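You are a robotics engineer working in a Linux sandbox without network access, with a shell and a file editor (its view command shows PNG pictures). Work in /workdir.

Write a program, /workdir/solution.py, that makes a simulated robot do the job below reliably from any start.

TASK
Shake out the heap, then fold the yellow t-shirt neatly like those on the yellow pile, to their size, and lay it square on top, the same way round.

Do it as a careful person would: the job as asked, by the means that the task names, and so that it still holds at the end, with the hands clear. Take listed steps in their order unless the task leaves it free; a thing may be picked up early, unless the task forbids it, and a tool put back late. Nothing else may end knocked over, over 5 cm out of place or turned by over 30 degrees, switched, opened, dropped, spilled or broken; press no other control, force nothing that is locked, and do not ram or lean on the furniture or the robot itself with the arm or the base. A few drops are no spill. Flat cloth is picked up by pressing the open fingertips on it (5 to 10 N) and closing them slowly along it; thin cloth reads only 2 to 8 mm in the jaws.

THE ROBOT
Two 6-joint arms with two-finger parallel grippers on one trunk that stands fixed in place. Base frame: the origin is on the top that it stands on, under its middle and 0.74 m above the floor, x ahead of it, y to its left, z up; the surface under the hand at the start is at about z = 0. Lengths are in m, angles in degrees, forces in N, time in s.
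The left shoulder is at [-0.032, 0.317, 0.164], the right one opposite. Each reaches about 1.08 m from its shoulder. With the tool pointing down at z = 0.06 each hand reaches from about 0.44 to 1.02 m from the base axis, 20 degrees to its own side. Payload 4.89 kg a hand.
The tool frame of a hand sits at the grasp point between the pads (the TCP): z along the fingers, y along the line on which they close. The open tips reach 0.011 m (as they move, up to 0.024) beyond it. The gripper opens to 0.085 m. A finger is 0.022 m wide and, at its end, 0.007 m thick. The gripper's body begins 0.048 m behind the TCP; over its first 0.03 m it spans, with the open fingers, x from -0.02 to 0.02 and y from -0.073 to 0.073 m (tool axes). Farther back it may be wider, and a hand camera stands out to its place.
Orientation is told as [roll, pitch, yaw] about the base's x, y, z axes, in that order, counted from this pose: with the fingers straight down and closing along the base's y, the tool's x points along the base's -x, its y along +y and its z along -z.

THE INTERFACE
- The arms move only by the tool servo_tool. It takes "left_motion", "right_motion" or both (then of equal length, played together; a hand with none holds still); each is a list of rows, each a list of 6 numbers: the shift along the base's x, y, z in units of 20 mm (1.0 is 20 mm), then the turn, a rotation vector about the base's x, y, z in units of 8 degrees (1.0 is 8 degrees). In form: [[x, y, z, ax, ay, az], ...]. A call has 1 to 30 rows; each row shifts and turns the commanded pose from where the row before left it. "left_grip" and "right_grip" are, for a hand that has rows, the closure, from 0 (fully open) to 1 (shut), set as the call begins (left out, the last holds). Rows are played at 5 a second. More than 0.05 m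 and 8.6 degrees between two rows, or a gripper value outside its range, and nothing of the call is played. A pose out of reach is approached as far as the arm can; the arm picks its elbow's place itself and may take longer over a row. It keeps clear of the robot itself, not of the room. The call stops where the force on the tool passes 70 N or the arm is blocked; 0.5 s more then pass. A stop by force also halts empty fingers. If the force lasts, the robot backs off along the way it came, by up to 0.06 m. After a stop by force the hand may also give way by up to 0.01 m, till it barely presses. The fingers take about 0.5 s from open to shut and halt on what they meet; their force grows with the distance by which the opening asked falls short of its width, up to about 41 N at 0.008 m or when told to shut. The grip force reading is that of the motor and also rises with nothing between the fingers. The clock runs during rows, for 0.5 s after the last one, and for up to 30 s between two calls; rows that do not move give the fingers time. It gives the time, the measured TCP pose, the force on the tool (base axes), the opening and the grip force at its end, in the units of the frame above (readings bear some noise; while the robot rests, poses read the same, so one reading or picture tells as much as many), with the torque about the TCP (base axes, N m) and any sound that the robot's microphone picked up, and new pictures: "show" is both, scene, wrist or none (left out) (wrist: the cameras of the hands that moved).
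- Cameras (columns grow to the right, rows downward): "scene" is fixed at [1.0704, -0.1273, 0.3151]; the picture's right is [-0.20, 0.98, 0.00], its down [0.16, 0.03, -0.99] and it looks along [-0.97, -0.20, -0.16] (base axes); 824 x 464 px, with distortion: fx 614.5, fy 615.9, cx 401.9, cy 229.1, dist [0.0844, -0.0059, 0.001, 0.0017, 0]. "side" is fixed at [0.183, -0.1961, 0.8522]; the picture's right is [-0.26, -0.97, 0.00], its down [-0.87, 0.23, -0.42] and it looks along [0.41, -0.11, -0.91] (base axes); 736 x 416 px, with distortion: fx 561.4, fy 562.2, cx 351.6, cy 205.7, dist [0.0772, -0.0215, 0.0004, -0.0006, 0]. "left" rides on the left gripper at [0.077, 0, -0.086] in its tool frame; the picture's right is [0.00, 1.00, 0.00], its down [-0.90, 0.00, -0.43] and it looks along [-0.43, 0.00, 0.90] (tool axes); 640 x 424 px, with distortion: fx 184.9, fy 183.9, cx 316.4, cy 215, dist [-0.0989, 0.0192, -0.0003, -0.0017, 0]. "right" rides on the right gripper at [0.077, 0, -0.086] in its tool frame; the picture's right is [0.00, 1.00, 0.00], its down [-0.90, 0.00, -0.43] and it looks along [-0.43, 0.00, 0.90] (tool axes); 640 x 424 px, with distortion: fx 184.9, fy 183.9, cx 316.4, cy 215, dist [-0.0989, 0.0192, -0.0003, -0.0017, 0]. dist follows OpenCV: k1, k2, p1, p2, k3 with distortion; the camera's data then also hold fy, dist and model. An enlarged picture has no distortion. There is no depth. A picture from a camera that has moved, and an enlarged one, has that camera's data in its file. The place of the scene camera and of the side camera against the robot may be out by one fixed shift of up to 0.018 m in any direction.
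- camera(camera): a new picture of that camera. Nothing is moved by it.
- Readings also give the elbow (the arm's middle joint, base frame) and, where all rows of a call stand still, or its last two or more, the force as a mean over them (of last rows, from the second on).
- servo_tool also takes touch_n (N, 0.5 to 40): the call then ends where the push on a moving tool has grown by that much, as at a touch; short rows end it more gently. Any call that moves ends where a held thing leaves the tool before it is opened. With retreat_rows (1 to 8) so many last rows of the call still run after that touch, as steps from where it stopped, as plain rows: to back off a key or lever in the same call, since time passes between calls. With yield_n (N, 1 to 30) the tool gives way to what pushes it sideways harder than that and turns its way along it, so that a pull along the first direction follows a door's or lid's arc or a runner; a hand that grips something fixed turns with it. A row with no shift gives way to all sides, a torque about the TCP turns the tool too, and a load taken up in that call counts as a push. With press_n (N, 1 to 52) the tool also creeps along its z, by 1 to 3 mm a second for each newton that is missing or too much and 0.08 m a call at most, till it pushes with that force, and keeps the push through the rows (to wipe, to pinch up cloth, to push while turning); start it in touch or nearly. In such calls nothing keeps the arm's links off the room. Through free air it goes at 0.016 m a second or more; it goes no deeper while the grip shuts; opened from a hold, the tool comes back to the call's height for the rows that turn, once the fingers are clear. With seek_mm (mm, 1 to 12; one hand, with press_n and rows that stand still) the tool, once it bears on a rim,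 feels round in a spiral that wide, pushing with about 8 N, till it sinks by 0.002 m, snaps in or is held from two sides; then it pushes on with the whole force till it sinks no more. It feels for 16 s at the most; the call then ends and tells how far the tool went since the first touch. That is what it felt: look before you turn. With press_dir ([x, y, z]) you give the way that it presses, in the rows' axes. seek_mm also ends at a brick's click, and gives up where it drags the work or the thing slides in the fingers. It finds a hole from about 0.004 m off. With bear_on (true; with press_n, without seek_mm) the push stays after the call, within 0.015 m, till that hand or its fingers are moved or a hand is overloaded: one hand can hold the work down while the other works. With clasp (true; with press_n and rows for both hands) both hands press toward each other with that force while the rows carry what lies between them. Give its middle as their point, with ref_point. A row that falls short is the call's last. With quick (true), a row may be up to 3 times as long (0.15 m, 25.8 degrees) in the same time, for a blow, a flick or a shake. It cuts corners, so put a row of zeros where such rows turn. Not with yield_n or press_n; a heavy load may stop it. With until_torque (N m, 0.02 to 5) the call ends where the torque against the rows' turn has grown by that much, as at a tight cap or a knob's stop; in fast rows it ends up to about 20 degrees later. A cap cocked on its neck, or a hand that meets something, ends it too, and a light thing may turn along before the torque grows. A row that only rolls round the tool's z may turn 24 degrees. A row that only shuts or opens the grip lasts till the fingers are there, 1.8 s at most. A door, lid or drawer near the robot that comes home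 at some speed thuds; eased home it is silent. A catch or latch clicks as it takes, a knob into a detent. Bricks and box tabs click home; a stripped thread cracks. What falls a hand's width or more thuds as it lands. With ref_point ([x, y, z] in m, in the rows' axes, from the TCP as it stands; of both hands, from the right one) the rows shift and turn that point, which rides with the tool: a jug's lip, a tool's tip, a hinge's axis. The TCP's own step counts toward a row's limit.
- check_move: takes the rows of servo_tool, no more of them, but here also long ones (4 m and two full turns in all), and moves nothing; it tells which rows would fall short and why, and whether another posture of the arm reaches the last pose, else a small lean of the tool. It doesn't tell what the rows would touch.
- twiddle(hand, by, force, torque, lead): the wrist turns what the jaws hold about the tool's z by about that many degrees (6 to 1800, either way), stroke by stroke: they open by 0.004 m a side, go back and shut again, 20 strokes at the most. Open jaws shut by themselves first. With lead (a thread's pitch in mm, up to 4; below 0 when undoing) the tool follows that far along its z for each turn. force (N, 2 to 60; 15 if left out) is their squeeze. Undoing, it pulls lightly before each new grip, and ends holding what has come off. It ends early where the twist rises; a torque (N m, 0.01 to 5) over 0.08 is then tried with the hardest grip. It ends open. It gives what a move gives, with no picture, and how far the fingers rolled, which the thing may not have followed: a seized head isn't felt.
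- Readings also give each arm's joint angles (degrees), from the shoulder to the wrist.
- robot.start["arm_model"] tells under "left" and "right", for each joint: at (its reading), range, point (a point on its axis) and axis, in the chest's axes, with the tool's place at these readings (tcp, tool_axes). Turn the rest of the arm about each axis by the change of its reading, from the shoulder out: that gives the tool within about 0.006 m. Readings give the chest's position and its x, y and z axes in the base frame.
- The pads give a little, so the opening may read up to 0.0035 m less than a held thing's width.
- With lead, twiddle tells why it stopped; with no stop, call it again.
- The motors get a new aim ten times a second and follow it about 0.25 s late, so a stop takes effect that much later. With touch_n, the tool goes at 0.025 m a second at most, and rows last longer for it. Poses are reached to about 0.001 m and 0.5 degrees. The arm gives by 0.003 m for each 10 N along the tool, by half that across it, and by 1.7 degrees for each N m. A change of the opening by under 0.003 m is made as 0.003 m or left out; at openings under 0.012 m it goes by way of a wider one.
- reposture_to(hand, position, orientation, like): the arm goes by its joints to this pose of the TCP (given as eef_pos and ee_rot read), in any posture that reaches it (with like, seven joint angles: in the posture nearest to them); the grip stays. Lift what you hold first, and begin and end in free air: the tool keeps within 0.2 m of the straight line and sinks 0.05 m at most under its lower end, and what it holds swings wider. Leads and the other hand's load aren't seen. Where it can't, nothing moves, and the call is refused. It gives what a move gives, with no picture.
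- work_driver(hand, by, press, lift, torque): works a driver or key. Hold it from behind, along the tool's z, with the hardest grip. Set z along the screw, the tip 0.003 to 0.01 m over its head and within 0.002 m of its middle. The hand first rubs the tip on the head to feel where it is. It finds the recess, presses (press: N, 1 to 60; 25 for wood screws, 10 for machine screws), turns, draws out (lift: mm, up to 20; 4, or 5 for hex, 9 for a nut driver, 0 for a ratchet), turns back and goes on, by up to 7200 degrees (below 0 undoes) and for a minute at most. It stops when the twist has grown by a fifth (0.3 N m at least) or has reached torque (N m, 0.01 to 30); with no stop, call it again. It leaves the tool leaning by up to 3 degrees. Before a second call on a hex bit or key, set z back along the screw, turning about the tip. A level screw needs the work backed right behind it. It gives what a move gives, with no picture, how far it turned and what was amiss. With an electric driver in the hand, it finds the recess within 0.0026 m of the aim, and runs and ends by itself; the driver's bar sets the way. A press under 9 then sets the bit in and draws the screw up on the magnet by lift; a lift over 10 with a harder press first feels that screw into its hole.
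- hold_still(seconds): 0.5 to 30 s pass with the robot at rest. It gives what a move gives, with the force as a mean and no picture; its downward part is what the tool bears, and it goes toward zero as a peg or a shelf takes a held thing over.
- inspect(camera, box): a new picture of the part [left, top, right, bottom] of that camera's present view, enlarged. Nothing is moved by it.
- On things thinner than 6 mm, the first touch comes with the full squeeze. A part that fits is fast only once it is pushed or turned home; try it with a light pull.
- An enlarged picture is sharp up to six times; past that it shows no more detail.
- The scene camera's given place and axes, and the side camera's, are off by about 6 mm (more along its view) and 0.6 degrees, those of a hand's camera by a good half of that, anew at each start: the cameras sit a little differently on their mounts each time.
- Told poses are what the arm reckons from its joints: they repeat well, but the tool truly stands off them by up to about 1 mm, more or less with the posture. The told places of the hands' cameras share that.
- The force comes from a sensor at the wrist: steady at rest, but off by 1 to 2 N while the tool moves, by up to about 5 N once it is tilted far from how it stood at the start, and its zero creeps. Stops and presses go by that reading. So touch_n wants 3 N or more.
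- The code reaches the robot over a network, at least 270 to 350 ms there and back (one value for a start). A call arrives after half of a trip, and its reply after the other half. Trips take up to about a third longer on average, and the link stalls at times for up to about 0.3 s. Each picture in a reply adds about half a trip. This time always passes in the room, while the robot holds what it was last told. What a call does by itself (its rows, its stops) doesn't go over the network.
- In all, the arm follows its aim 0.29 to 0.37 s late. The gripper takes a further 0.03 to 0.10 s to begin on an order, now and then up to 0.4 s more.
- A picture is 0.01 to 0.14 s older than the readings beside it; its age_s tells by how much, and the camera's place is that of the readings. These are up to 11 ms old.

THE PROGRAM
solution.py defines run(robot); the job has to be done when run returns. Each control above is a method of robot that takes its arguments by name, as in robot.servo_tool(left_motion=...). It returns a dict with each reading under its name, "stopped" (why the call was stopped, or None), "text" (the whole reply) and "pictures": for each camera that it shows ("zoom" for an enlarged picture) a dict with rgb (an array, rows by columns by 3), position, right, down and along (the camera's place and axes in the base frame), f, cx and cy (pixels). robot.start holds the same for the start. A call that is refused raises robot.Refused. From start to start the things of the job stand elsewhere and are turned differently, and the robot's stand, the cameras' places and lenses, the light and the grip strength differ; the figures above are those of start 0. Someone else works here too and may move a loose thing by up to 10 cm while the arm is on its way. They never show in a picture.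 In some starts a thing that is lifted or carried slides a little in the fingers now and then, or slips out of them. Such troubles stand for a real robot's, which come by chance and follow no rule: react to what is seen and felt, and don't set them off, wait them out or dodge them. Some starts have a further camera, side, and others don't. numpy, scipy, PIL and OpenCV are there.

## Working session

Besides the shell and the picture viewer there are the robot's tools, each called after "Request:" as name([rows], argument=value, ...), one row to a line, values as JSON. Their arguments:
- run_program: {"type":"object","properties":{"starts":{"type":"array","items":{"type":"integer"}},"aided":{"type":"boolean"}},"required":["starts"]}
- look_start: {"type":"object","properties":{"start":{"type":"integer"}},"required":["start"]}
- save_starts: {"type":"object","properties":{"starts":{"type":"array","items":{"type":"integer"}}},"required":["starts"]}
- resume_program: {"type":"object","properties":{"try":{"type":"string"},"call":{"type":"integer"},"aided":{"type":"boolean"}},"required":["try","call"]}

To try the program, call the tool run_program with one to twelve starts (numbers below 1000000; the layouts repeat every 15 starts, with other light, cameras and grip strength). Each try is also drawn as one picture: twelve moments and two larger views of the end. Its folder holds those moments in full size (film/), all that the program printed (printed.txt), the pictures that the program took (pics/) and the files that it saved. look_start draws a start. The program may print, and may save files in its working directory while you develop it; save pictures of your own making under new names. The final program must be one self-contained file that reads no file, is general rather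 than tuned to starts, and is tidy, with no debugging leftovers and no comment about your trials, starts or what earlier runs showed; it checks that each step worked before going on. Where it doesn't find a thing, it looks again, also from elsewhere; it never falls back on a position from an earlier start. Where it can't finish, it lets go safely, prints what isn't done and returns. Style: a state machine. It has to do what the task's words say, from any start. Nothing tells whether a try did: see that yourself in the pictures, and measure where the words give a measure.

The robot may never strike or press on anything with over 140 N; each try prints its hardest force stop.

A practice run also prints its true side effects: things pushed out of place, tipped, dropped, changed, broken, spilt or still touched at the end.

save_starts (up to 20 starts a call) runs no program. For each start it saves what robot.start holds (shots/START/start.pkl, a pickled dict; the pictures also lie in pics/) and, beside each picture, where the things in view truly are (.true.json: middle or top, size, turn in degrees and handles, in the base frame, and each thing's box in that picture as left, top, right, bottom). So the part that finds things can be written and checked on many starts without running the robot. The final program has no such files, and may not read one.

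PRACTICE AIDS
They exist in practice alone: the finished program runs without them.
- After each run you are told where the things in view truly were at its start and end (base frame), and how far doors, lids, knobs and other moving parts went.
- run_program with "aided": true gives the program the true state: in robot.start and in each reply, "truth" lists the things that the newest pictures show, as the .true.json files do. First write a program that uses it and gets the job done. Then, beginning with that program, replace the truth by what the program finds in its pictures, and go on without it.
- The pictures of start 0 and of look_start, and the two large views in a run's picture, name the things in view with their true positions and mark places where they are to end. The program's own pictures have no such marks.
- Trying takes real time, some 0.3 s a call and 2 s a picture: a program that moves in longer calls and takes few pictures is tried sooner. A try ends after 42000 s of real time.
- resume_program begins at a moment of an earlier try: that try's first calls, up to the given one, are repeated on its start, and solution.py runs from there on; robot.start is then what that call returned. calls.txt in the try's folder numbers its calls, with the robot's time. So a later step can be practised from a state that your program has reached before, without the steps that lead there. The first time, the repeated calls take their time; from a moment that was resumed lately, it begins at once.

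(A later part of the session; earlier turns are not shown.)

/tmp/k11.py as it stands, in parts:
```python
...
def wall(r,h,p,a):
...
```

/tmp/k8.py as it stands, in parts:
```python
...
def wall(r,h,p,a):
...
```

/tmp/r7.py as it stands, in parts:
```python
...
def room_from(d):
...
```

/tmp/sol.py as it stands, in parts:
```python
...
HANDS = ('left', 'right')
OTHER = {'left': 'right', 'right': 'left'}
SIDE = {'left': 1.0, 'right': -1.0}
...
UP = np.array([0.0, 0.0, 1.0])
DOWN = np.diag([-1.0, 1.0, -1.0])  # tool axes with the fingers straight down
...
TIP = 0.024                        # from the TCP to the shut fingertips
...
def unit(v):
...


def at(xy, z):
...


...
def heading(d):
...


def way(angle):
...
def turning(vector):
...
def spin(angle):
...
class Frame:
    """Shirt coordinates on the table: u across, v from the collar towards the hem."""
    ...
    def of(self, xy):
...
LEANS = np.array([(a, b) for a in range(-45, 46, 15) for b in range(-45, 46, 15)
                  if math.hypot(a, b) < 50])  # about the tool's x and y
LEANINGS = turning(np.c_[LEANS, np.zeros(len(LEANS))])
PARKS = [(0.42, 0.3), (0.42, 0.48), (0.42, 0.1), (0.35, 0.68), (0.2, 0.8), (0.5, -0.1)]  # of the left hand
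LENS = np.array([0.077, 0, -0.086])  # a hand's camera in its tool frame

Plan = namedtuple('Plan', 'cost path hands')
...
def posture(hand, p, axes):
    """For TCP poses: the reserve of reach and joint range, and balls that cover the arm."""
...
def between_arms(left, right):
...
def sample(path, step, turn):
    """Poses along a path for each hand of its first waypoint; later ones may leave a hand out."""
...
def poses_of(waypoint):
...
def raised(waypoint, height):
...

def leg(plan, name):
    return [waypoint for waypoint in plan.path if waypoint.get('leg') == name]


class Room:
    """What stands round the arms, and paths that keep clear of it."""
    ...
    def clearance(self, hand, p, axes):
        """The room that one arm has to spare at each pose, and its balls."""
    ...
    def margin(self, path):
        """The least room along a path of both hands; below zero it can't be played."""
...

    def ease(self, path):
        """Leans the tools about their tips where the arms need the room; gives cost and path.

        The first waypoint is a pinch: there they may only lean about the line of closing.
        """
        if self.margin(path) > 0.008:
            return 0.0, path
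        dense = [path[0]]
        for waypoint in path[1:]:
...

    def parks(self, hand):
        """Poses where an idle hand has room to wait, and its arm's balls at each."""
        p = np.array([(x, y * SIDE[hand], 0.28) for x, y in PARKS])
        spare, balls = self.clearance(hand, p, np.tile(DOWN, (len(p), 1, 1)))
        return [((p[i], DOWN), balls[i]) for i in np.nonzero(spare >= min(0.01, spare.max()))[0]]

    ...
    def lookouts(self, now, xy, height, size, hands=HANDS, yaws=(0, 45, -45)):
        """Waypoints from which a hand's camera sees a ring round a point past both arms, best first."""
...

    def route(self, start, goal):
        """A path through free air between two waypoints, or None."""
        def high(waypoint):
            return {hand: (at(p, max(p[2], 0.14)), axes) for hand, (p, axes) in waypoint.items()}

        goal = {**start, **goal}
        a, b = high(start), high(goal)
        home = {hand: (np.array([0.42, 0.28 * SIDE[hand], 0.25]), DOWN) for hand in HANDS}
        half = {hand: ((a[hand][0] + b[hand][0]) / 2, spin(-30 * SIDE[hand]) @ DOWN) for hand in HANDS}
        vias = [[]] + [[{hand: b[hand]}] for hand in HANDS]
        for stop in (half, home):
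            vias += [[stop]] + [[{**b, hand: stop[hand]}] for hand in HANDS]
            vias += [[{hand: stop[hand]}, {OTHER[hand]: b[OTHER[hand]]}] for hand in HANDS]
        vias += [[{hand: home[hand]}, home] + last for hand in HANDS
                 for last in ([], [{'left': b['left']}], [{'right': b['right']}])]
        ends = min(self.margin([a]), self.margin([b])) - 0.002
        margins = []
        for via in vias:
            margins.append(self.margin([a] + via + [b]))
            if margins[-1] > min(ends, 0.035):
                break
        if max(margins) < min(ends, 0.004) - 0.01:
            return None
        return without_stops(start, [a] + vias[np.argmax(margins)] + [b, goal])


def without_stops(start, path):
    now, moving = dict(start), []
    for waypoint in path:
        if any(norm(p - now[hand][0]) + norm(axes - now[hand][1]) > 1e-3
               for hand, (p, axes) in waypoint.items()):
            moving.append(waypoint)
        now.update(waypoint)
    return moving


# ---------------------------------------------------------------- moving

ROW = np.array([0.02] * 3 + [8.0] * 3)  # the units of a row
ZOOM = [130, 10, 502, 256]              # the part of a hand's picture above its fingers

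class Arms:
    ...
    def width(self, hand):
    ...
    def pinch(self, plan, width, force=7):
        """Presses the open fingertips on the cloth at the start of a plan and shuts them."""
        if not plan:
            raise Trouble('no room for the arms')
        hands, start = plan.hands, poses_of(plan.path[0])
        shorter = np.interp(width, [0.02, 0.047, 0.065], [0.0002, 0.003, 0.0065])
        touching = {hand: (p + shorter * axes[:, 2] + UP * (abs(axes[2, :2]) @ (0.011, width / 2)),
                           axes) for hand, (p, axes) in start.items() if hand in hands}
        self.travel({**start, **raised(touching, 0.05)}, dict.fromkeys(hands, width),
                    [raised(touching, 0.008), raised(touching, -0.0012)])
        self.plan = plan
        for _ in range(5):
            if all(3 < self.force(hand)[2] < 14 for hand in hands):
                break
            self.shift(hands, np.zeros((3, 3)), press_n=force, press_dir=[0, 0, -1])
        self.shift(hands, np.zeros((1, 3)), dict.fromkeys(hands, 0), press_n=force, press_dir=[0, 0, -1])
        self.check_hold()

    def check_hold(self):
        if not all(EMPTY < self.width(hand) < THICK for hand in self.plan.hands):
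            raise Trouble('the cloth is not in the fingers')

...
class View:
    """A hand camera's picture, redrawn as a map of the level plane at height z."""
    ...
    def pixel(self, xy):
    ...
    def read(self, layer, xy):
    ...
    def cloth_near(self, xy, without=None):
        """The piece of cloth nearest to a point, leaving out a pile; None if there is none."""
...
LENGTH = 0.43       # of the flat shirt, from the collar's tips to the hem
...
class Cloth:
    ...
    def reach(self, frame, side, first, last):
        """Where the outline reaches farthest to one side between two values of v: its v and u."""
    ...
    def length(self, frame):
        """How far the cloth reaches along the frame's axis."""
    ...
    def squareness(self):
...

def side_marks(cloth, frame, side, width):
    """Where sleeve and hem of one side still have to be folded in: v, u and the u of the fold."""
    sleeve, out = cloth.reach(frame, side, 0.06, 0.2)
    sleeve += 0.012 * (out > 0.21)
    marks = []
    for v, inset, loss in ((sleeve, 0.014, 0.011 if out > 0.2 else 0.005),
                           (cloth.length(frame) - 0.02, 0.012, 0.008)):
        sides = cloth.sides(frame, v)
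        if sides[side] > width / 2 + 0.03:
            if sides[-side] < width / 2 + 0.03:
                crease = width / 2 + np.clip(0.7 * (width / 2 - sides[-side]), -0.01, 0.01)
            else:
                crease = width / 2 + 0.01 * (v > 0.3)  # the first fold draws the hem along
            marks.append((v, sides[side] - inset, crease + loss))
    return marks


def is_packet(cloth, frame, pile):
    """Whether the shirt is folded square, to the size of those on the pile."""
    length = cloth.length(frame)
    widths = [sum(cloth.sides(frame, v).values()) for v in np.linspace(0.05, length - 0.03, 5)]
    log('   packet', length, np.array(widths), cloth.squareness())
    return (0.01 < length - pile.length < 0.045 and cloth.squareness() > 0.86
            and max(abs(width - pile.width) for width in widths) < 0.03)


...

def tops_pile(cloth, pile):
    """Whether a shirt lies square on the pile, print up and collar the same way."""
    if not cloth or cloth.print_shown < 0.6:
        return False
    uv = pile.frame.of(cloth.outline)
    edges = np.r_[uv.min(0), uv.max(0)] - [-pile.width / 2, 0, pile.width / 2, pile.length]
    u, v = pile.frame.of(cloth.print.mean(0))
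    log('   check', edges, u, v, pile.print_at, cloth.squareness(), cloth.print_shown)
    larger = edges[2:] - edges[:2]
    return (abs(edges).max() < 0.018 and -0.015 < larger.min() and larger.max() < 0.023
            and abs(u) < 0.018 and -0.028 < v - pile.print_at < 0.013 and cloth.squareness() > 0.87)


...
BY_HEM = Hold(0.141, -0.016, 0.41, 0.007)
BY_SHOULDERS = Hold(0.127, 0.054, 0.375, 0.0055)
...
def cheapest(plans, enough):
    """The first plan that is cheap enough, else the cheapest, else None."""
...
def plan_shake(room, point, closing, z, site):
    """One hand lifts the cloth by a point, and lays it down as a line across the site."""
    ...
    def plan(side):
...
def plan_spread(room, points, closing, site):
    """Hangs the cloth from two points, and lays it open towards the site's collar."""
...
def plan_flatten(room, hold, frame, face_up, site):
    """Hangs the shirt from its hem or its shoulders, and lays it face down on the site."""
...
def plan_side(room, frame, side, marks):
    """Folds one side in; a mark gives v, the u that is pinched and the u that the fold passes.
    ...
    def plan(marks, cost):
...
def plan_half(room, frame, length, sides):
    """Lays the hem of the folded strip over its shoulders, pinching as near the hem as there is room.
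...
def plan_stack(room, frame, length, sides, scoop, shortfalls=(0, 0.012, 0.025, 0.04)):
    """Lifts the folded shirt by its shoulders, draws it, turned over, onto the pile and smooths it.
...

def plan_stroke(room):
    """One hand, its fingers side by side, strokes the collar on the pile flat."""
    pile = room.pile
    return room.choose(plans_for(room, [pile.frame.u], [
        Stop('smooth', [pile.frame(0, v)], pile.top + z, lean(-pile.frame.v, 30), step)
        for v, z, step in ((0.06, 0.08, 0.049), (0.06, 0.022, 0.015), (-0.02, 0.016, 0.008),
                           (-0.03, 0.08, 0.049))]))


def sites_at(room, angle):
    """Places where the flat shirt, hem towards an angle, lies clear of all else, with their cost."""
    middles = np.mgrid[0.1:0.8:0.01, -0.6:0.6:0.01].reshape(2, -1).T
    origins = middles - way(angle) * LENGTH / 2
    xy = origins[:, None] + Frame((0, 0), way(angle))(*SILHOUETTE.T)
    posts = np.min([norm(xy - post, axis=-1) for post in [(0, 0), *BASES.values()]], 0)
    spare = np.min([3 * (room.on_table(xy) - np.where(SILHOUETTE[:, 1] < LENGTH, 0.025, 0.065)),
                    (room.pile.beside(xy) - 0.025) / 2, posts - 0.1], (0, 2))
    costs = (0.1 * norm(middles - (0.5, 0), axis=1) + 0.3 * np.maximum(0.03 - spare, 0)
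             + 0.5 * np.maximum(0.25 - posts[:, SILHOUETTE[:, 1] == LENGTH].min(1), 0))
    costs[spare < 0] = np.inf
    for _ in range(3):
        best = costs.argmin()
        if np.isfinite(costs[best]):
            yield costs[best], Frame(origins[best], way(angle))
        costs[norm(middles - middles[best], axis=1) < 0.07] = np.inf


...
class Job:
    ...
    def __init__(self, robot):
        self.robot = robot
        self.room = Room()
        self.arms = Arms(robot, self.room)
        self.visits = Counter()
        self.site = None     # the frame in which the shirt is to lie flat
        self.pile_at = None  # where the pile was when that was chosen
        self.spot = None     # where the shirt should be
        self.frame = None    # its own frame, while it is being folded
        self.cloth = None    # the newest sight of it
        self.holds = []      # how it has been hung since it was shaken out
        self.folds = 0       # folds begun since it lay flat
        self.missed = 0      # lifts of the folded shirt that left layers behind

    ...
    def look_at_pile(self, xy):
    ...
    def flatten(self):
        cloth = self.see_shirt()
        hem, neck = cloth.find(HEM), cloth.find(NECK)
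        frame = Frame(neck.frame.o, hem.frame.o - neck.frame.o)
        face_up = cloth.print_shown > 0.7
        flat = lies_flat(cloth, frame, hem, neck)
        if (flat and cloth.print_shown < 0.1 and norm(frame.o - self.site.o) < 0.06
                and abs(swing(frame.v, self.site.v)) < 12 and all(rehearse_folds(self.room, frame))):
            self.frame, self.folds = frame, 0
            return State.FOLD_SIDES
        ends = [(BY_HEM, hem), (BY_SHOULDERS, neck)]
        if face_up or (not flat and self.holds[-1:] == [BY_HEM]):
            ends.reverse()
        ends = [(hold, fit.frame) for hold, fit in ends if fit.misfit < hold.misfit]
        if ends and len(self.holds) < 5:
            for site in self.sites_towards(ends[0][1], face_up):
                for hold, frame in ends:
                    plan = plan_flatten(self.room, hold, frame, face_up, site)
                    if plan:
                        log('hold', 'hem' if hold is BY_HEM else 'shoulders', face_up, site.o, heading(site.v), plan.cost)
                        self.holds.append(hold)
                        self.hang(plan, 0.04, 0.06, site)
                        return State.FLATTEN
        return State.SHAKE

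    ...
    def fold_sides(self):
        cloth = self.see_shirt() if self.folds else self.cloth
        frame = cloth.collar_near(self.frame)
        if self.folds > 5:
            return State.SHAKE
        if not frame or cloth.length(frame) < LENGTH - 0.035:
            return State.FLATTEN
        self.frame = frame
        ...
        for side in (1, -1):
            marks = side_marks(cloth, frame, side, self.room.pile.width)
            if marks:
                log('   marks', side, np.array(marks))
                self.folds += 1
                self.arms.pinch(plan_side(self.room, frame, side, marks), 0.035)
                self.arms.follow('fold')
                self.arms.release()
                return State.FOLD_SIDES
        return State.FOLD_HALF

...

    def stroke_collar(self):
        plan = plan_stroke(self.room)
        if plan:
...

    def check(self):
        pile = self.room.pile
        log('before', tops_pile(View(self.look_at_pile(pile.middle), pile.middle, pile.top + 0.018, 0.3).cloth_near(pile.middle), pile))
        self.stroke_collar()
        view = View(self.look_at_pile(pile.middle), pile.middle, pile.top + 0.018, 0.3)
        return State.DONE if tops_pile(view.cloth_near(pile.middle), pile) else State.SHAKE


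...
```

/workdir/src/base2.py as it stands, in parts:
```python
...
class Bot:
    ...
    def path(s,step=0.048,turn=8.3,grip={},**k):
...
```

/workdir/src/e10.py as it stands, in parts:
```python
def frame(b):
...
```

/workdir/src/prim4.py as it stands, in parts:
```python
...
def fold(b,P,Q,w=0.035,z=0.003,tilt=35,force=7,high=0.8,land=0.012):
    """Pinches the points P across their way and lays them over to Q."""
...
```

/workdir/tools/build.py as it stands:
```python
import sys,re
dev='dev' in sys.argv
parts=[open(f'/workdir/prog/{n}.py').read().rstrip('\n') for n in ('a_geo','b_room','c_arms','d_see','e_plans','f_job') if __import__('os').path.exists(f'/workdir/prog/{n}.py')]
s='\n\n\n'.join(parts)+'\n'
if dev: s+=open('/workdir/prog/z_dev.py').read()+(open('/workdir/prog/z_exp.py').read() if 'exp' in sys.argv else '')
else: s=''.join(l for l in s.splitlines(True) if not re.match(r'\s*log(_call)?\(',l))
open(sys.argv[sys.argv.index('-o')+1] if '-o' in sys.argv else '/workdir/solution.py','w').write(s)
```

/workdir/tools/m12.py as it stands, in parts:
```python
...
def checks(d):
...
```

View /workdir/view/c27.png

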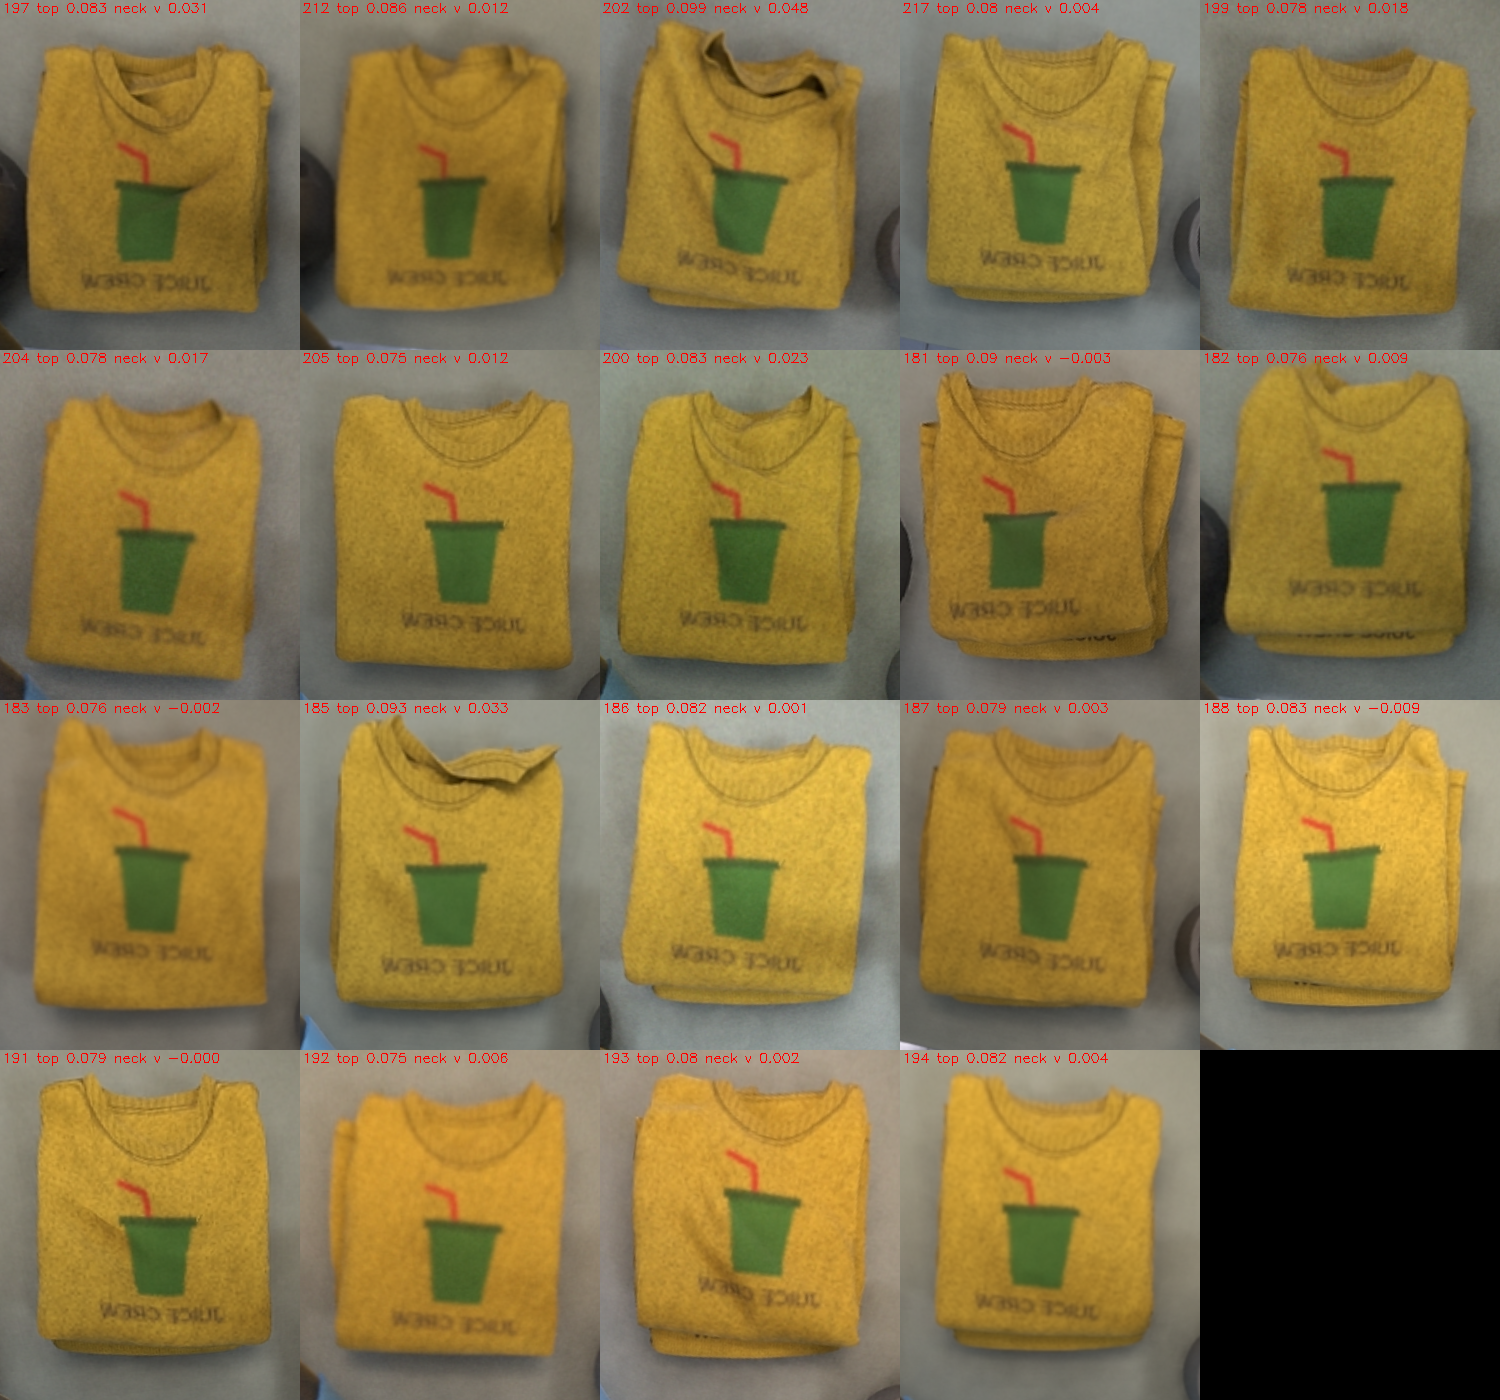

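```bash
cd /workdir; cat > /tmp/s2.py <<'E'
import sys; sys.path.insert(0,'/workdir/tools')
from m12 import *
from scipy import ndimage
for d in [f'027_start{n}' for n in (197,212,202,217,199,204,205,200)]+[f'026_start{n}' for n in (181,182,183,185,186,187,188,191,192,193,194)]:
    p,pile,t=checks(d)
    view=S.View(p,pile.middle,pile.top+0.018,0.3); c=view.cloth_near(pile.middle)
    uv=pile.frame.of(view.xy)
    sh=view.rgb[...,:2].sum(-1)
    hull=cv2.fillPoly(np.zeros(c.mask.shape,np.uint8),[cv2.convexHull(np.int32(view.pixel(c.outline)))],1)>0
    zone=(abs(uv[...,0])<0.075)&(uv[...,1]>0.015)&(uv[...,1]<0.08)&c.mask
    med=np.median(sh[c.mask])
    cl=ndimage.grey_closing(sh,size=(9,9))
    o=[f"{(zone&(sh<k*med)).sum()*4}" for k in (0.5,0.6,0.7)]+[f"{(zone&(sh<k*cl)).sum()*4}" for k in (0.5,0.6,0.7,0.8)]
    print(d,t[0],o,'min',round(sh[zone].min()/med,2),round((sh/cl)[zone].min(),2),'sq',round(c.squareness(),3),S.tops_pile(c,pile))
E
python /tmp/s2.py
```

```text
027_start197 0.083 ['0', '4', '48', '0', '20', '80', '424'] min 0.58 0.52 sq 0.922 True
027_start212 0.086 ['0', '0', '40', '0', '0', '36', '156'] min 0.61 0.63 sq 0.922 True
027_start202 0.099 ['308', '468', '712', '236', '384', '564', '816'] min 0.14 0.16 sq 0.873 True
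027_start217 0.08 ['0', '0', '0', '0', '0', '0', '36'] min 0.77 0.74 sq 0.888 True
027_start199 0.078 ['0', '0', '0', '0', '0', '0', '0'] min 0.74 0.81 sq 0.917 True
027_start204 0.078 ['0', '0', '48', '0', '0', '40', '88'] min 0.61 0.62 sq 0.937 True
027_start205 0.075 ['0', '0', '0', '0', '0', '0', '0'] min 0.81 0.8 sq 0.934 True
027_start200 0.083 ['0', '0', '0', '0', '0', '0', '80'] min 0.81 0.74 sq 0.9 True
026_start181 0.09 ['0', '0', '0', '0', '0', '0', '32'] min 0.83 0.78 sq 0.875 False
026_start182 0.076 ['0', '108', '216', '0', '0', '20', '52'] min 0.51 0.6 sq 0.906 False
026_start183 0.076 ['0', '0', '0', '0', '0', '0', '4'] min 0.83 0.79 sq 0.908 True
026_start185 0.093 ['120', '276', '560', '164', '388', '656', '964'] min 0.37 0.36 sq 0.869 False
026_start186 0.082 ['0', '0', '0', '0', '0', '0', '4'] min 0.88 0.8 sq 0.917 True
026_start187 0.079 ['0', '0', '0', '0', '0', '0', '0'] min 0.87 0.84 sq 0.916 True
026_start188 0.083 ['0', '0', '0', '0', '0', '0', '20'] min 0.87 0.79 sq 0.907 True
026_start191 0.079 ['0', '0', '0', '0', '0', '0', '28'] min 0.82 0.77 sq 0.924 True
026_start192 0.075 ['0', '0', '0', '0', '0', '0', '0'] min 0.89 0.84 sq 0.92 True
026_start193 0.08 ['0', '0', '0', '0', '0', '0', '4'] min 0.87 0.79 sq 0.926 False
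026_start194 0.082 ['0', '0', '0', '0', '0', '0', '0'] min 0.9 0.83 sq 0.915 True/tmp/s2.py:14: RuntimeWarning: invalid value encountered in divide
  print(d,t[0],o,'min',round(sh[zone].min()/med,2),round((sh/cl)[zone].min(),2),'sq',round(c.squareness(),3),S.tops_pile(c,pile))
```

```bash
cd /workdir; cp -r prog prog_v5; python - <<'E'
def sub(p,*pairs):
    s=open(p).read()
    for a,b in pairs:
        assert s.count(a)==1,(p,a,s.count(a))
        s=s.replace(a,b)
    open(p,'w').write(s)
s=open('prog/e_plans.py').read(); a=s.index('def plan_stroke'); b=s.index('def sites_at')
open('prog/e_plans.py','w').write(s[:a]+s[b:])
s=open('prog/f_job.py').read(); a=s.index('    def stroke_collar'); b=s.index('    def check')
open('prog/f_job.py','w').write(s[:a]+s[b:])
s=open('prog/f_job.py').read(); a=s.index("        log('before'"); b=s.index('        view = View(self.look_at_pile(pile.middle), pile.middle, pile.top + 0.018')
open('prog/f_job.py','w').write(s[:a]+s[b:])
s=open('prog/d_see.py').read(); a=s.index('def side_marks'); b=s.index('def is_packet')
open('prog/d_see.py','w').write(s[:a]+'''def side_marks(cloth, frame, side, width, folded):
    """Where sleeve and hem of one side still have to be folded in: v, u and the u of the fold.

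    The first fold draws the hem along; the second makes up for it and so sets the width.
    """
    sleeve, out = cloth.reach(frame, side, 0.06, 0.2)
    marks = []
    for v, inset, loss, drawn in (
            (sleeve + 0.012 * (out > 0.21), 0.014, 0.011 if out > 0.2 else 0.005, 0),
            (cloth.length(frame) - 0.02, 0.012, 0.008, 0.012)):
        sides = cloth.sides(frame, v)
        wide = {s: sides[s] - width / 2 > (0.03 + drawn if s in folded else 0.02) for s in sides}
        if wide[side]:
            more = drawn if wide[-side] else np.clip(width / 2 + 0.006 - sides[-side], -0.011 - drawn, 0.01)
            marks.append((v, sides[side] - inset, width / 2 + more + loss))
    return marks


'''+s[b:])
sub('prog/d_see.py',
('''def tops_pile(cloth, pile):
    """Whether a shirt lies square on the pile, print up and collar the same way."""
    if not cloth or cloth.print_shown < 0.6:
        return False
''','''def collar_gapes(cloth, frame):
    """Whether a deep shadow shows that the collar stands up."""
    u, v = frame.of(cloth.points).T
    shade = cloth.view.rgb[..., :2].sum(-1)
    dark = (shade < 0.7 * ndimage.grey_closing(shade, size=9))[cloth.mask]
    log('   gape', (dark & (abs(u) < 0.075) & (0.015 < v) & (v < 0.08)).sum() * cloth.view.cell ** 2 * 1e6)
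    return (dark & (abs(u) < 0.075) & (0.015 < v) & (v < 0.08)).sum() * cloth.view.cell ** 2 > 0.0003


def tops_pile(cloth, pile):
    """Whether a shirt lies smooth and square on the pile, print up and collar the same way."""
    if not cloth or cloth.print_shown < 0.6 or collar_gapes(cloth, pile.frame):
        return False
'''))
sub('prog/f_job.py',
("self.folds = 0       # folds begun since it lay flat","self.folds = []      # the sides of the folds begun since it lay flat, 0 for the hem"),
("self.frame, self.folds = frame, 0","self.frame, self.folds = frame, []"),
("if self.folds > 5:","if len(self.folds) > 5:"),
("side_marks(cloth, frame, side, self.room.pile.width)","side_marks(cloth, frame, side, self.room.pile.width, self.folds)"),
("                self.folds += 1\n                self.arms.pinch(plan_side","                self.folds.append(side)\n                self.arms.pinch(plan_side"),
("        self.folds += 1\n        length","        self.folds.append(0)\n        length"))
s=open('prog/b_room.py').read(); a=s.index('    def route'); b=s.index('def without_stops')
open('prog/b_room.py','w').write(s[:a]+'''    def route(self, start, goal):
        """A path through free air between two waypoints, or None."""
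        def high(waypoint):
            return max(({hand: (at(p, max(p[2], z)), axes) for hand, (p, axes) in waypoint.items()}
                        for z in (0.14, 0.11, 0.08)), key=lambda lifted: min(self.margin([lifted]), 0.004))

        goal = {**start, **goal}
        a, b = high(start), high(goal)
        home = {hand: (np.array([0.42, 0.28 * SIDE[hand], 0.25]), DOWN) for hand in HANDS}
        half = {hand: ((a[hand][0] + b[hand][0]) / 2, spin(-30 * SIDE[hand]) @ DOWN) for hand in HANDS}
        vias = [[]] + [[{hand: b[hand]}] for hand in HANDS]
        for stop in (half, home):
            vias += [[stop]] + [[{**b, hand: stop[hand]}] for hand in HANDS]
            vias += [[{hand: stop[hand]}, {OTHER[hand]: b[OTHER[hand]]}] for hand in HANDS]
        vias += [[{hand: home[hand]}, home] + last for hand in HANDS
                 for last in ([], [{'left': b['left']}], [{'right': b['right']}])]
        ends = min(self.margin([a]), self.margin([b])) - 0.002
        margins = []
        for via in vias:
            margins.append(self.margin([a] + via + [b]))
            if margins[-1] > min(ends, 0.035):
                break
        via, least = vias[np.argmax(margins)], min(ends, 0.004)
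        if max(margins) < least - 0.002:
            via = self.detour(a, b, least) or (via if max(margins) > least - 0.01 else None)
        return None if via is None else without_stops(start, [a] + via + [b, goal])

    def detour(self, a, b, least):
        """Stops that keep a least room between two waypoints, tried at random from both; or None."""
        rng, line = np.random.default_rng(0), sample([a, b], 0.02, 4)
        trails = [[a]], [[b]]
        for n in range(1200):
            own, far = trails[n % 2], trails[1 - n % 2]
            trail, stop = own[int(len(own) * rng.random() ** 2)], {}
            for hand, (points, turns) in line.items():
                i = rng.integers(len(points))
                p, axes = trail[-1][hand] if rng.random() < 0.5 else (points[i], turns[i])
                p = p + rng.normal(0, 0.05, 3)
                stop[hand] = (at(p, max(p[2], 0.14)), turning(rng.normal(0, 8, 3)) @ axes)
            if self.margin([stop]) > least and self.margin([trail[-1], stop]) > least:
                own.append(trail + [stop])
                other = min(far, key=lambda other: sum(
                    norm(other[-1][hand][0] - stop[hand][0]) for hand in HANDS) + 0.1 * len(other))
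                if self.margin([stop, other[-1]]) > least:
                    return (own[-1] + other[::-1])[::-1 if n % 2 else 1][1:-1]
        return None


'''+s[b:])
E
python tools/build.py dev -o /tmp/sol.py
cat > /tmp/s3.py <<'E'
import sys,time,os; A2=sys.argv[1:]; sys.argv=['x']
exec(open('/tmp/r7.py').read().split("\nif __name__")[0])
log=lambda *a:None
d=A2[0]; r=room_from(d); r.pile=r.pile._replace(height=0.034)
m=re.search(r'^chosen (\[.*?\]) (.*)',open(f'runs/{d}/log.txt').read(),re.M); site0=Frame(eval(m[1]),way(float(m[2])))
rng=np.random.default_rng(int(A2[2]) if len(A2)>2 else 0)
used=[]; od=Room.detour
def det(s,*a):
    t=time.time(); o=od(s,*a); used.append(f'detour {o and len(o)} {time.time()-t:.1f}s'); return o
Room.detour=det
def go(now,goal,name):
    p=r.route(now,goal)
    if p is None: print('   NO WAY',name,used); used.clear(); return None
    m=r.margin([now]+p)
    if used or m<0: print('  ',name,f'{m:.3f}',used)
    used.clear(); return {**now,**goal}
def look(now,xy,h,size):
    for lk in r.lookouts(now,xy,h,size)[:10]:
        n=go(now,lk.waypoint,'look')
        if n: return n
    print('NO LOOK'); return now
def do(now,plan,name):
    if not plan: print('NO PLAN',name); return now
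    print(name,round(plan.cost,3),round(r.margin(plan.path),4),plan.hands)
    st=poses_of(plan.path[0]); go(now,{**st,**raised({h:st[h] for h in plan.hands},0.05)},name)
    end=dict(st)
    for w in plan.path: end.update(poses_of(w))
    return {h:((p-0.035*a[:,2]+0.025*UP,a) if h in plan.hands and name!='stack' else (p,a)) for h,(p,a) in end.items()}
now={h:r.parks(h)[0][0] for h in HANDS}; half=r.pile.width/2
for k in range(int(A2[1])):
    print('--- round',k); site=site0
    j=lambda s=0.012,a=3:Frame(site.o+rng.normal(0,s,2),way(heading(site.v)+rng.normal(0,a)))
    now=look(now,site(0,.22),.54,.27); f=j(0.02,6)
    now=do(now,plan_spread(r,f(np.array([0.21,-0.21]),0.22),[way(heading(-f.u)+rng.normal(0,25)),way(heading(f.u)+rng.normal(0,25))],site),'spread')
    now=look(now,site(0,.22),.54,.27); f=j(0.02,6)
    now=do(now,plan_flatten(r,BY_HEM,Frame(f(0,LENGTH-0.07),f.v),False,site),'hem')
    now=look(now,site(0,.22),.54,.27); f=j(0.02,6)
    now=do(now,plan_flatten(r,BY_SHOULDERS,Frame(f(0,0.38),-f.v),True,site),'shoulders up')
    now=look(now,site(0,.22),.54,.27); f=j(0.02,6)
    now=do(now,plan_flatten(r,BY_SHOULDERS,Frame(f(0,0.05),f.v),False,site),'shoulders down')
    now=look(now,site(0,.22),.54,.27); f=j(0.008,2)
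    for side in (1,-1):
        now=do(now,plan_side(r,f,side,[(0.12,0.19,half+.008),(0.42,0.14,half+.012)]),f'side {side}')
        now=look(now,site(0,.22),.54,.27)
    now=do(now,plan_half(r,f,0.438,{1:half,-1:half}),'half')
    now=look(now,f(0,.12),.54,.13); now=look(now,r.pile.middle,.45,.13)
    now=do(now,plan_stack(r,f,0.245,{1:half,-1:half},10),'stack')
    now=look(now,r.pile.middle,.45,.13)
    p=r.pile; now=do(now,cheapest((plan_shake(r,p.frame(0,p.length*0.5),c,p.top+0.03,site) for c in (p.frame.v,p.frame.u)),math.inf),'repick')
E
(python /tmp/s3.py 027_start195 2 > /tmp/o0.txt 2>&1 & python /tmp/s3.py 027_start210 2 1 > /tmp/o1.txt 2>&1; wait); cat /tmp/o0.txt /tmp/o1.txt
```

```text
--- round 0
spread 0.006 0.0098 ('left', 'right')
hem 0.008 0.0099 ('left', 'right')
   hem 0.007 ['detour 1 0.0s']
   look -0.014 ['detour 1 0.0s']
shoulders up 0.008 0.0063 ('left', 'right')
   shoulders up -0.016 ['detour 1 0.0s']
shoulders down 0.006 0.0113 ('left', 'right')
side 1 0.021 0.0107 ('right', 'left')
side -1 0.02 0.017 ('right', 'left')
   side -1 -0.001 []
half 0.119 0.0065 ('left', 'right')
   half -0.017 []
stack 0.027 0.0096 ('left', 'right')
repick 0.015 0.0102 ('left',)
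--- round 1
spread 0.007 0.0103 ('left', 'right')
hem 0.008 0.0082 ('left', 'right')
   hem 0.003 ['detour 1 0.0s']
   look -0.014 ['detour 1 0.0s']
shoulders up 0.008 0.0075 ('left', 'right')
   shoulders up -0.020 ['detour 1 0.0s']
shoulders down 0.006 0.0114 ('left', 'right')
side 1 0.048 0.0119 ('right', 'left')
side -1 0.021 0.0066 ('right', 'left')
   side -1 -0.007 []
half 0.123 0.013 ('left', 'right')
   half -0.009 []
stack 0.027 0.0096 ('left', 'right')
repick 0.015 0.0102 ('left',)
--- round 0
spread 0.004 0.0158 ('left', 'right')
hem 0.008 0.0107 ('left', 'right')
   hem 0.011 ['detour 1 0.0s']
   look 0.006 ['detour 1 0.0s']
shoulders up 0.006 0.0101 ('left', 'right')
   shoulders up -0.005 ['detour 1 0.0s']
shoulders down 0.006 0.0118 ('left', 'right')
side 1 0.002 0.0018 ('right', 'left')
side -1 0.047 0.0208 ('right', 'left')
half 0.091 0.0106 ('left', 'right')
   half -0.003 ['detour 1 0.0s']
stack 0.026 0.011 ('left', 'right')
repick 0.007 0.0082 ('right',)
   repick 0.008 ['detour 4 0.1s']
--- round 1
spread 0.006 0.0144 ('left', 'right')
hem 0.014 0.0078 ('left', 'right')
   hem -0.005 []
   look 0.006 ['detour 1 0.0s']
shoulders up 0.016 0.0102 ('left', 'right')
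   shoulders up -0.007 ['detour 1 0.0s']
shoulders down 0.006 0.011 ('left', 'right')
side 1 0.003 0.0087 ('right', 'left')
side -1 0.03 0.0427 ('right',)
half 0.123 0.0109 ('left', 'right')
   half -0.005 []
stack 0.027 0.011 ('left', 'right')
repick 0.007 0.0082 ('right',)
   repick 0.008 ['detour 4 0.1s']
```

```bash
cd /workdir; python - <<'E'
s=open('/tmp/s3.py').read()
s=s.replace("""    used.clear(); return {**now,**goal}""","""    if m<-0.002:
        S=sample([now]+p,0.02,5); n=len(S['left'][0])
        ws=[{h:(S[h][0][i],S[h][1][i]) for h in HANDS} for i in range(n)]; ms=[r.margin([w]) for w in ws]; i=int(np.argmin(ms)); w=ws[i]
        print('      at',i,'of',n,*[f"{h[0]} {w[h][0].round(2)} {why(r,h,*w[h])} {wall(r,h,*w[h])} cl {r.clearance(h,w[h][0][None],w[h][1][None])[0][0]:.3f}" for h in HANDS],between_arms(*[posture(h,w[h][0][None],w[h][1][None])[1] for h in HANDS]).round(3),sep='\\n        ')
    used.clear(); return {**now,**goal}""")
open('/tmp/s3.py','w').write(s)
E
python /tmp/s3.py 027_start195 1
```

```text
--- round 0
spread 0.006 0.0098 ('left', 'right')
hem 0.008 0.0099 ('left', 'right')
   hem 0.007 ['detour 1 0.0s']
   look -0.014 ['detour 1 0.0s']
      at
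        0
        of
        37
        l [ 0.23 -0.19  0.09] joints [103  62 176  50  63 479] self 0.237(12,30) mast 0.147 wall 0.326(5) cl 0.124
        r [ 0.32 -0.43  0.09] joints [138  18 170  55 122 178] self 0.081(3,39) mast 0.172 wall -0.014(14) cl -0.014
        [0.011]
shoulders up 0.008 0.0063 ('left', 'right')
   shoulders up -0.016 ['detour 1 0.0s']
      at
        51
        of
        53
        l [ 0.28 -0.17  0.08] joints [103  62 180  65  61 480] self 0.237(12,30) mast 0.143 wall 0.323(5) cl 0.122
        r [ 0.36 -0.41  0.08] joints [135  12 183  65 122 151] self 0.058(8,30) mast 0.156 wall -0.016(14) cl -0.016
        [0.039]
shoulders down 0.006 0.0113 ('left', 'right')
side 1 0.021 0.0107 ('right', 'left')
side -1 0.02 0.017 ('right', 'left')
   side -1 -0.001 []
half 0.119 0.0065 ('left', 'right')
   half -0.017 []
      at
        27
        of
        29
        l [ 0.22 -0.24  0.08] joints [105  58 196  36  94 471] self 0.235(12,30) mast 0.143 wall 0.329(5) cl 0.108
        r [ 0.27 -0.38  0.08] joints [139  19 153  59 155 184] self 0.031(4,39) mast 0.192 wall -0.005(14) cl -0.005
        [-0.017]
stack 0.027 0.0096 ('left', 'right')
repick 0.015 0.0102 ('left',)
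```

```bash
cd /workdir; cat > /tmp/ed.py <<'E'
def sub(p,*pairs):
    p='/workdir/prog/'+p+'.py'; s=open(p).read()
    for a,b in pairs:
        assert s.count(a)==1,(p,a,s.count(a))
        s=s.replace(a,b)
    open(p,'w').write(s)
def between(p,a,b,new):
    p='/workdir/prog/'+p+'.py'; s=open(p).read(); i=s.index(a); j=s.index(b,i)
    open(p,'w').write(s[:i]+new+s[j:])
E
python - <<'E'
exec(open('/tmp/ed.py').read())
between('b_room','    def ease(self, path):','    def parks','''    def rooms(self, options):
        """The room at every pair of a pose of the left hand and one of the right."""
        (left, left_balls), (right, right_balls) = (self.clearance(hand, *options[hand]) for hand in HANDS)
        i, j = np.nonzero(np.outer(left > 0, right > 0))
        room = np.full((len(left), len(right)), -0.2)
        room[i, j] = np.min([between_arms(left_balls[i], right_balls[j]), left[i], right[j]], 0)
        return room

    def ease(self, path):
        """Leans the tools about their tips where the arms need the room; gives cost and path.

        The first waypoint is a pinch: there they may only lean about the line of closing.
        """
        if self.margin(hovering(path)) > 0.008:
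            return 0.0, path
        dense = [path[0]]
        for waypoint in path[1:]:
            poses = sample([dense[-1], poses_of(waypoint)], 0.07, 30)
            dense += [{**waypoint, **{hand: (p[i], axes[i]) for hand, (p, axes) in poses.items()}}
                      for i in range(1, len(poses['left'][0]))]
        size = norm(LEANS, axis=1)
        change = norm(LEANS[:, None] - LEANS, axis=2)
        change = 1e-4 * change + 1e-5 * change ** 2
        pinching = np.where(LEANS[:, 0] == 0, 4e-4 * size ** 2, 99.0)
        total, trail = pinching[:, None] + pinching, []
        for n, waypoint in enumerate(dense):
            leant = {hand: (p + TIP * (axes[:, 2] - (axes @ LEANINGS)[:, :, 2]), axes @ LEANINGS)
                     for hand, (p, axes) in poses_of(waypoint).items()}
            room = self.rooms(leant)
            if n in (0, len(dense) - 1):
                room = np.minimum(room, self.rooms(raised(leant, HOVER)))
            hop = change if trail else np.where(change > 0, 999.0, 0.0)
            first = total[:, None, :] + hop[:, :, None]
            second = first.min(0)[:, :, None] + hop
            trail.append((first.argmin(0), second.argmin(1), leant))
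            ahead = np.cross(UP, unit(waypoint['left'][0] - waypoint['right'][0]))
            uneven = abs(np.subtract.outer(*(leant[hand][1][:, :, 2] @ ahead for hand in HANDS)))
            care = waypoint.get('care', 0)
            total = (second.min(1) + (5e-5 + 2e-4 * care) * (size[:, None] + size) + 0.2 * care * uneven
                     + 3 * np.maximum(0.01 - room, 0) + 0.5 * (room < 0.003) + 50 * (room < 0))
            if total.min() > 50:
                return math.inf, path
        i, j = np.unravel_index(total.argmin(), total.shape)
        for n, (first, second, leant) in reversed(list(enumerate(trail))):
            dense[n] = {**dense[n], **{hand: (leant[hand][0][k], leant[hand][1][k])
                                       for hand, k in zip(HANDS, (i, j))}}
            j = second[i, j]
            i = first[i, j]
        return 0.1 * total.min(), dense

    def choose(self, plans, tries=3):
        """The cheapest of the plans that has room, its tools leant as needed, or None."""
        def promise(plan):
            return (plan.cost + max(0.01 - self.margin(plan.path), 0)
                    + max(0.004 - self.margin(plan.path[:1]), 0))

        best = None
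        for n, plan in enumerate(sorted(plans, key=promise)):
            if best and (n >= tries or best.cost <= plan.cost + 0.001):
                break
            cost, path = self.ease(plan.path)
            cost += plan.cost
            if cost < (best.cost if best else math.inf) and self.margin(path) > 0:
                best = Plan(cost, path, plan.hands)
        return best

''')
sub('b_room',("def leg(plan, name):","""def hovering(path):
    return [raised(path[0], HOVER), *path, raised(path[-1], HOVER)]


def leg(plan, name):"""),
("LENS = np","HOVER = 0.04  # how high above a path's ends the hands come and go\nLENS = np"),
("for z in (0.14, 0.11, 0.08))","for z in (0.14, 0.1, 0))"))
sub('c_arms',("raised(touching, 0.05)}","raised(touching, HOVER)}"))
E
python tools/build.py dev -o /tmp/sol.py; sed -i 's/for h in plan.hands},0.05)/for h in plan.hands},0.04)/' /tmp/s3.py
(python /tmp/r7.py 027_start195 027_start225 > /tmp/o0.txt 2>&1 & python /tmp/s3.py 027_start195 3 1 > /tmp/o1.txt 2>&1; wait); grep -- "->\|room" /tmp/o0.txt;  cat /tmp/o1.txt | grep -v "^        [0-9o]\|  at$"
```

```text
    try: s=choose_site(r); p=plan_stroke(r); print('\n  ->',s.o.round(3),round(heading(s.v)),f'{time.time()-t:.1f}s stroke',p and (p.hands,round(p.cost,3)))
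--- round 0
spread 0.006 0.0119 ('left', 'right')
hem 0.008 0.0104 ('left', 'right')
   hem 0.014 ['detour 1 0.0s']
shoulders up 0.016 0.0047 ('left', 'right')
shoulders down 0.006 0.0114 ('left', 'right')
side 1 0.021 0.0085 ('right', 'left')
side -1 0.049 0.0094 ('right', 'left')
half 0.165 0.0119 ('left', 'right')
   half 0.004 ['detour 1 0.0s']
stack 0.027 0.0096 ('left', 'right')
repick 0.015 0.0102 ('left',)
--- round 1
spread 0.006 0.0104 ('left', 'right')
hem 0.041 0.0095 ('left', 'right')
   look 0.006 ['detour 3 0.1s']
shoulders up 0.045 0.0047 ('left', 'right')
shoulders down 0.007 0.0101 ('left', 'right')
side 1 0.048 0.013 ('right', 'left')
   look -0.003 []
        l [ 0.25 -0.31  0.08] joints [ 99 143 106  52  78 737] self 0.242(13,30) mast 0.067 wall 0.251(39) cl -0.003
        r [ 0.55 -0.23  0.08] joints [156  62 146  44 124 466] self 0.237(12,30) mast 0.178 wall 0.091(3) cl 0.091
        [0.021]
side -1 0.031 0.0427 ('right',)
half 0.185 0.0106 ('left', 'right')
stack 0.027 0.0096 ('left', 'right')
repick 0.015 0.0102 ('left',)
--- round 2
spread 0.006 0.0116 ('left', 'right')
hem 0.017 0.0104 ('left', 'right')
   hem 0.009 ['detour 1 0.0s']
shoulders up 0.018 0.0094 ('left', 'right')
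shoulders down 0.006 0.0101 ('left', 'right')
side 1 0.021 0.0075 ('right', 'left')
side -1 0.049 0.0075 ('right', 'left')
half 0.12 0.0125 ('left', 'right')
   half 0.003 ['detour 1 0.0s']
stack 0.027 0.0096 ('left', 'right')
repick 0.015 0.0102 ('left',)
```

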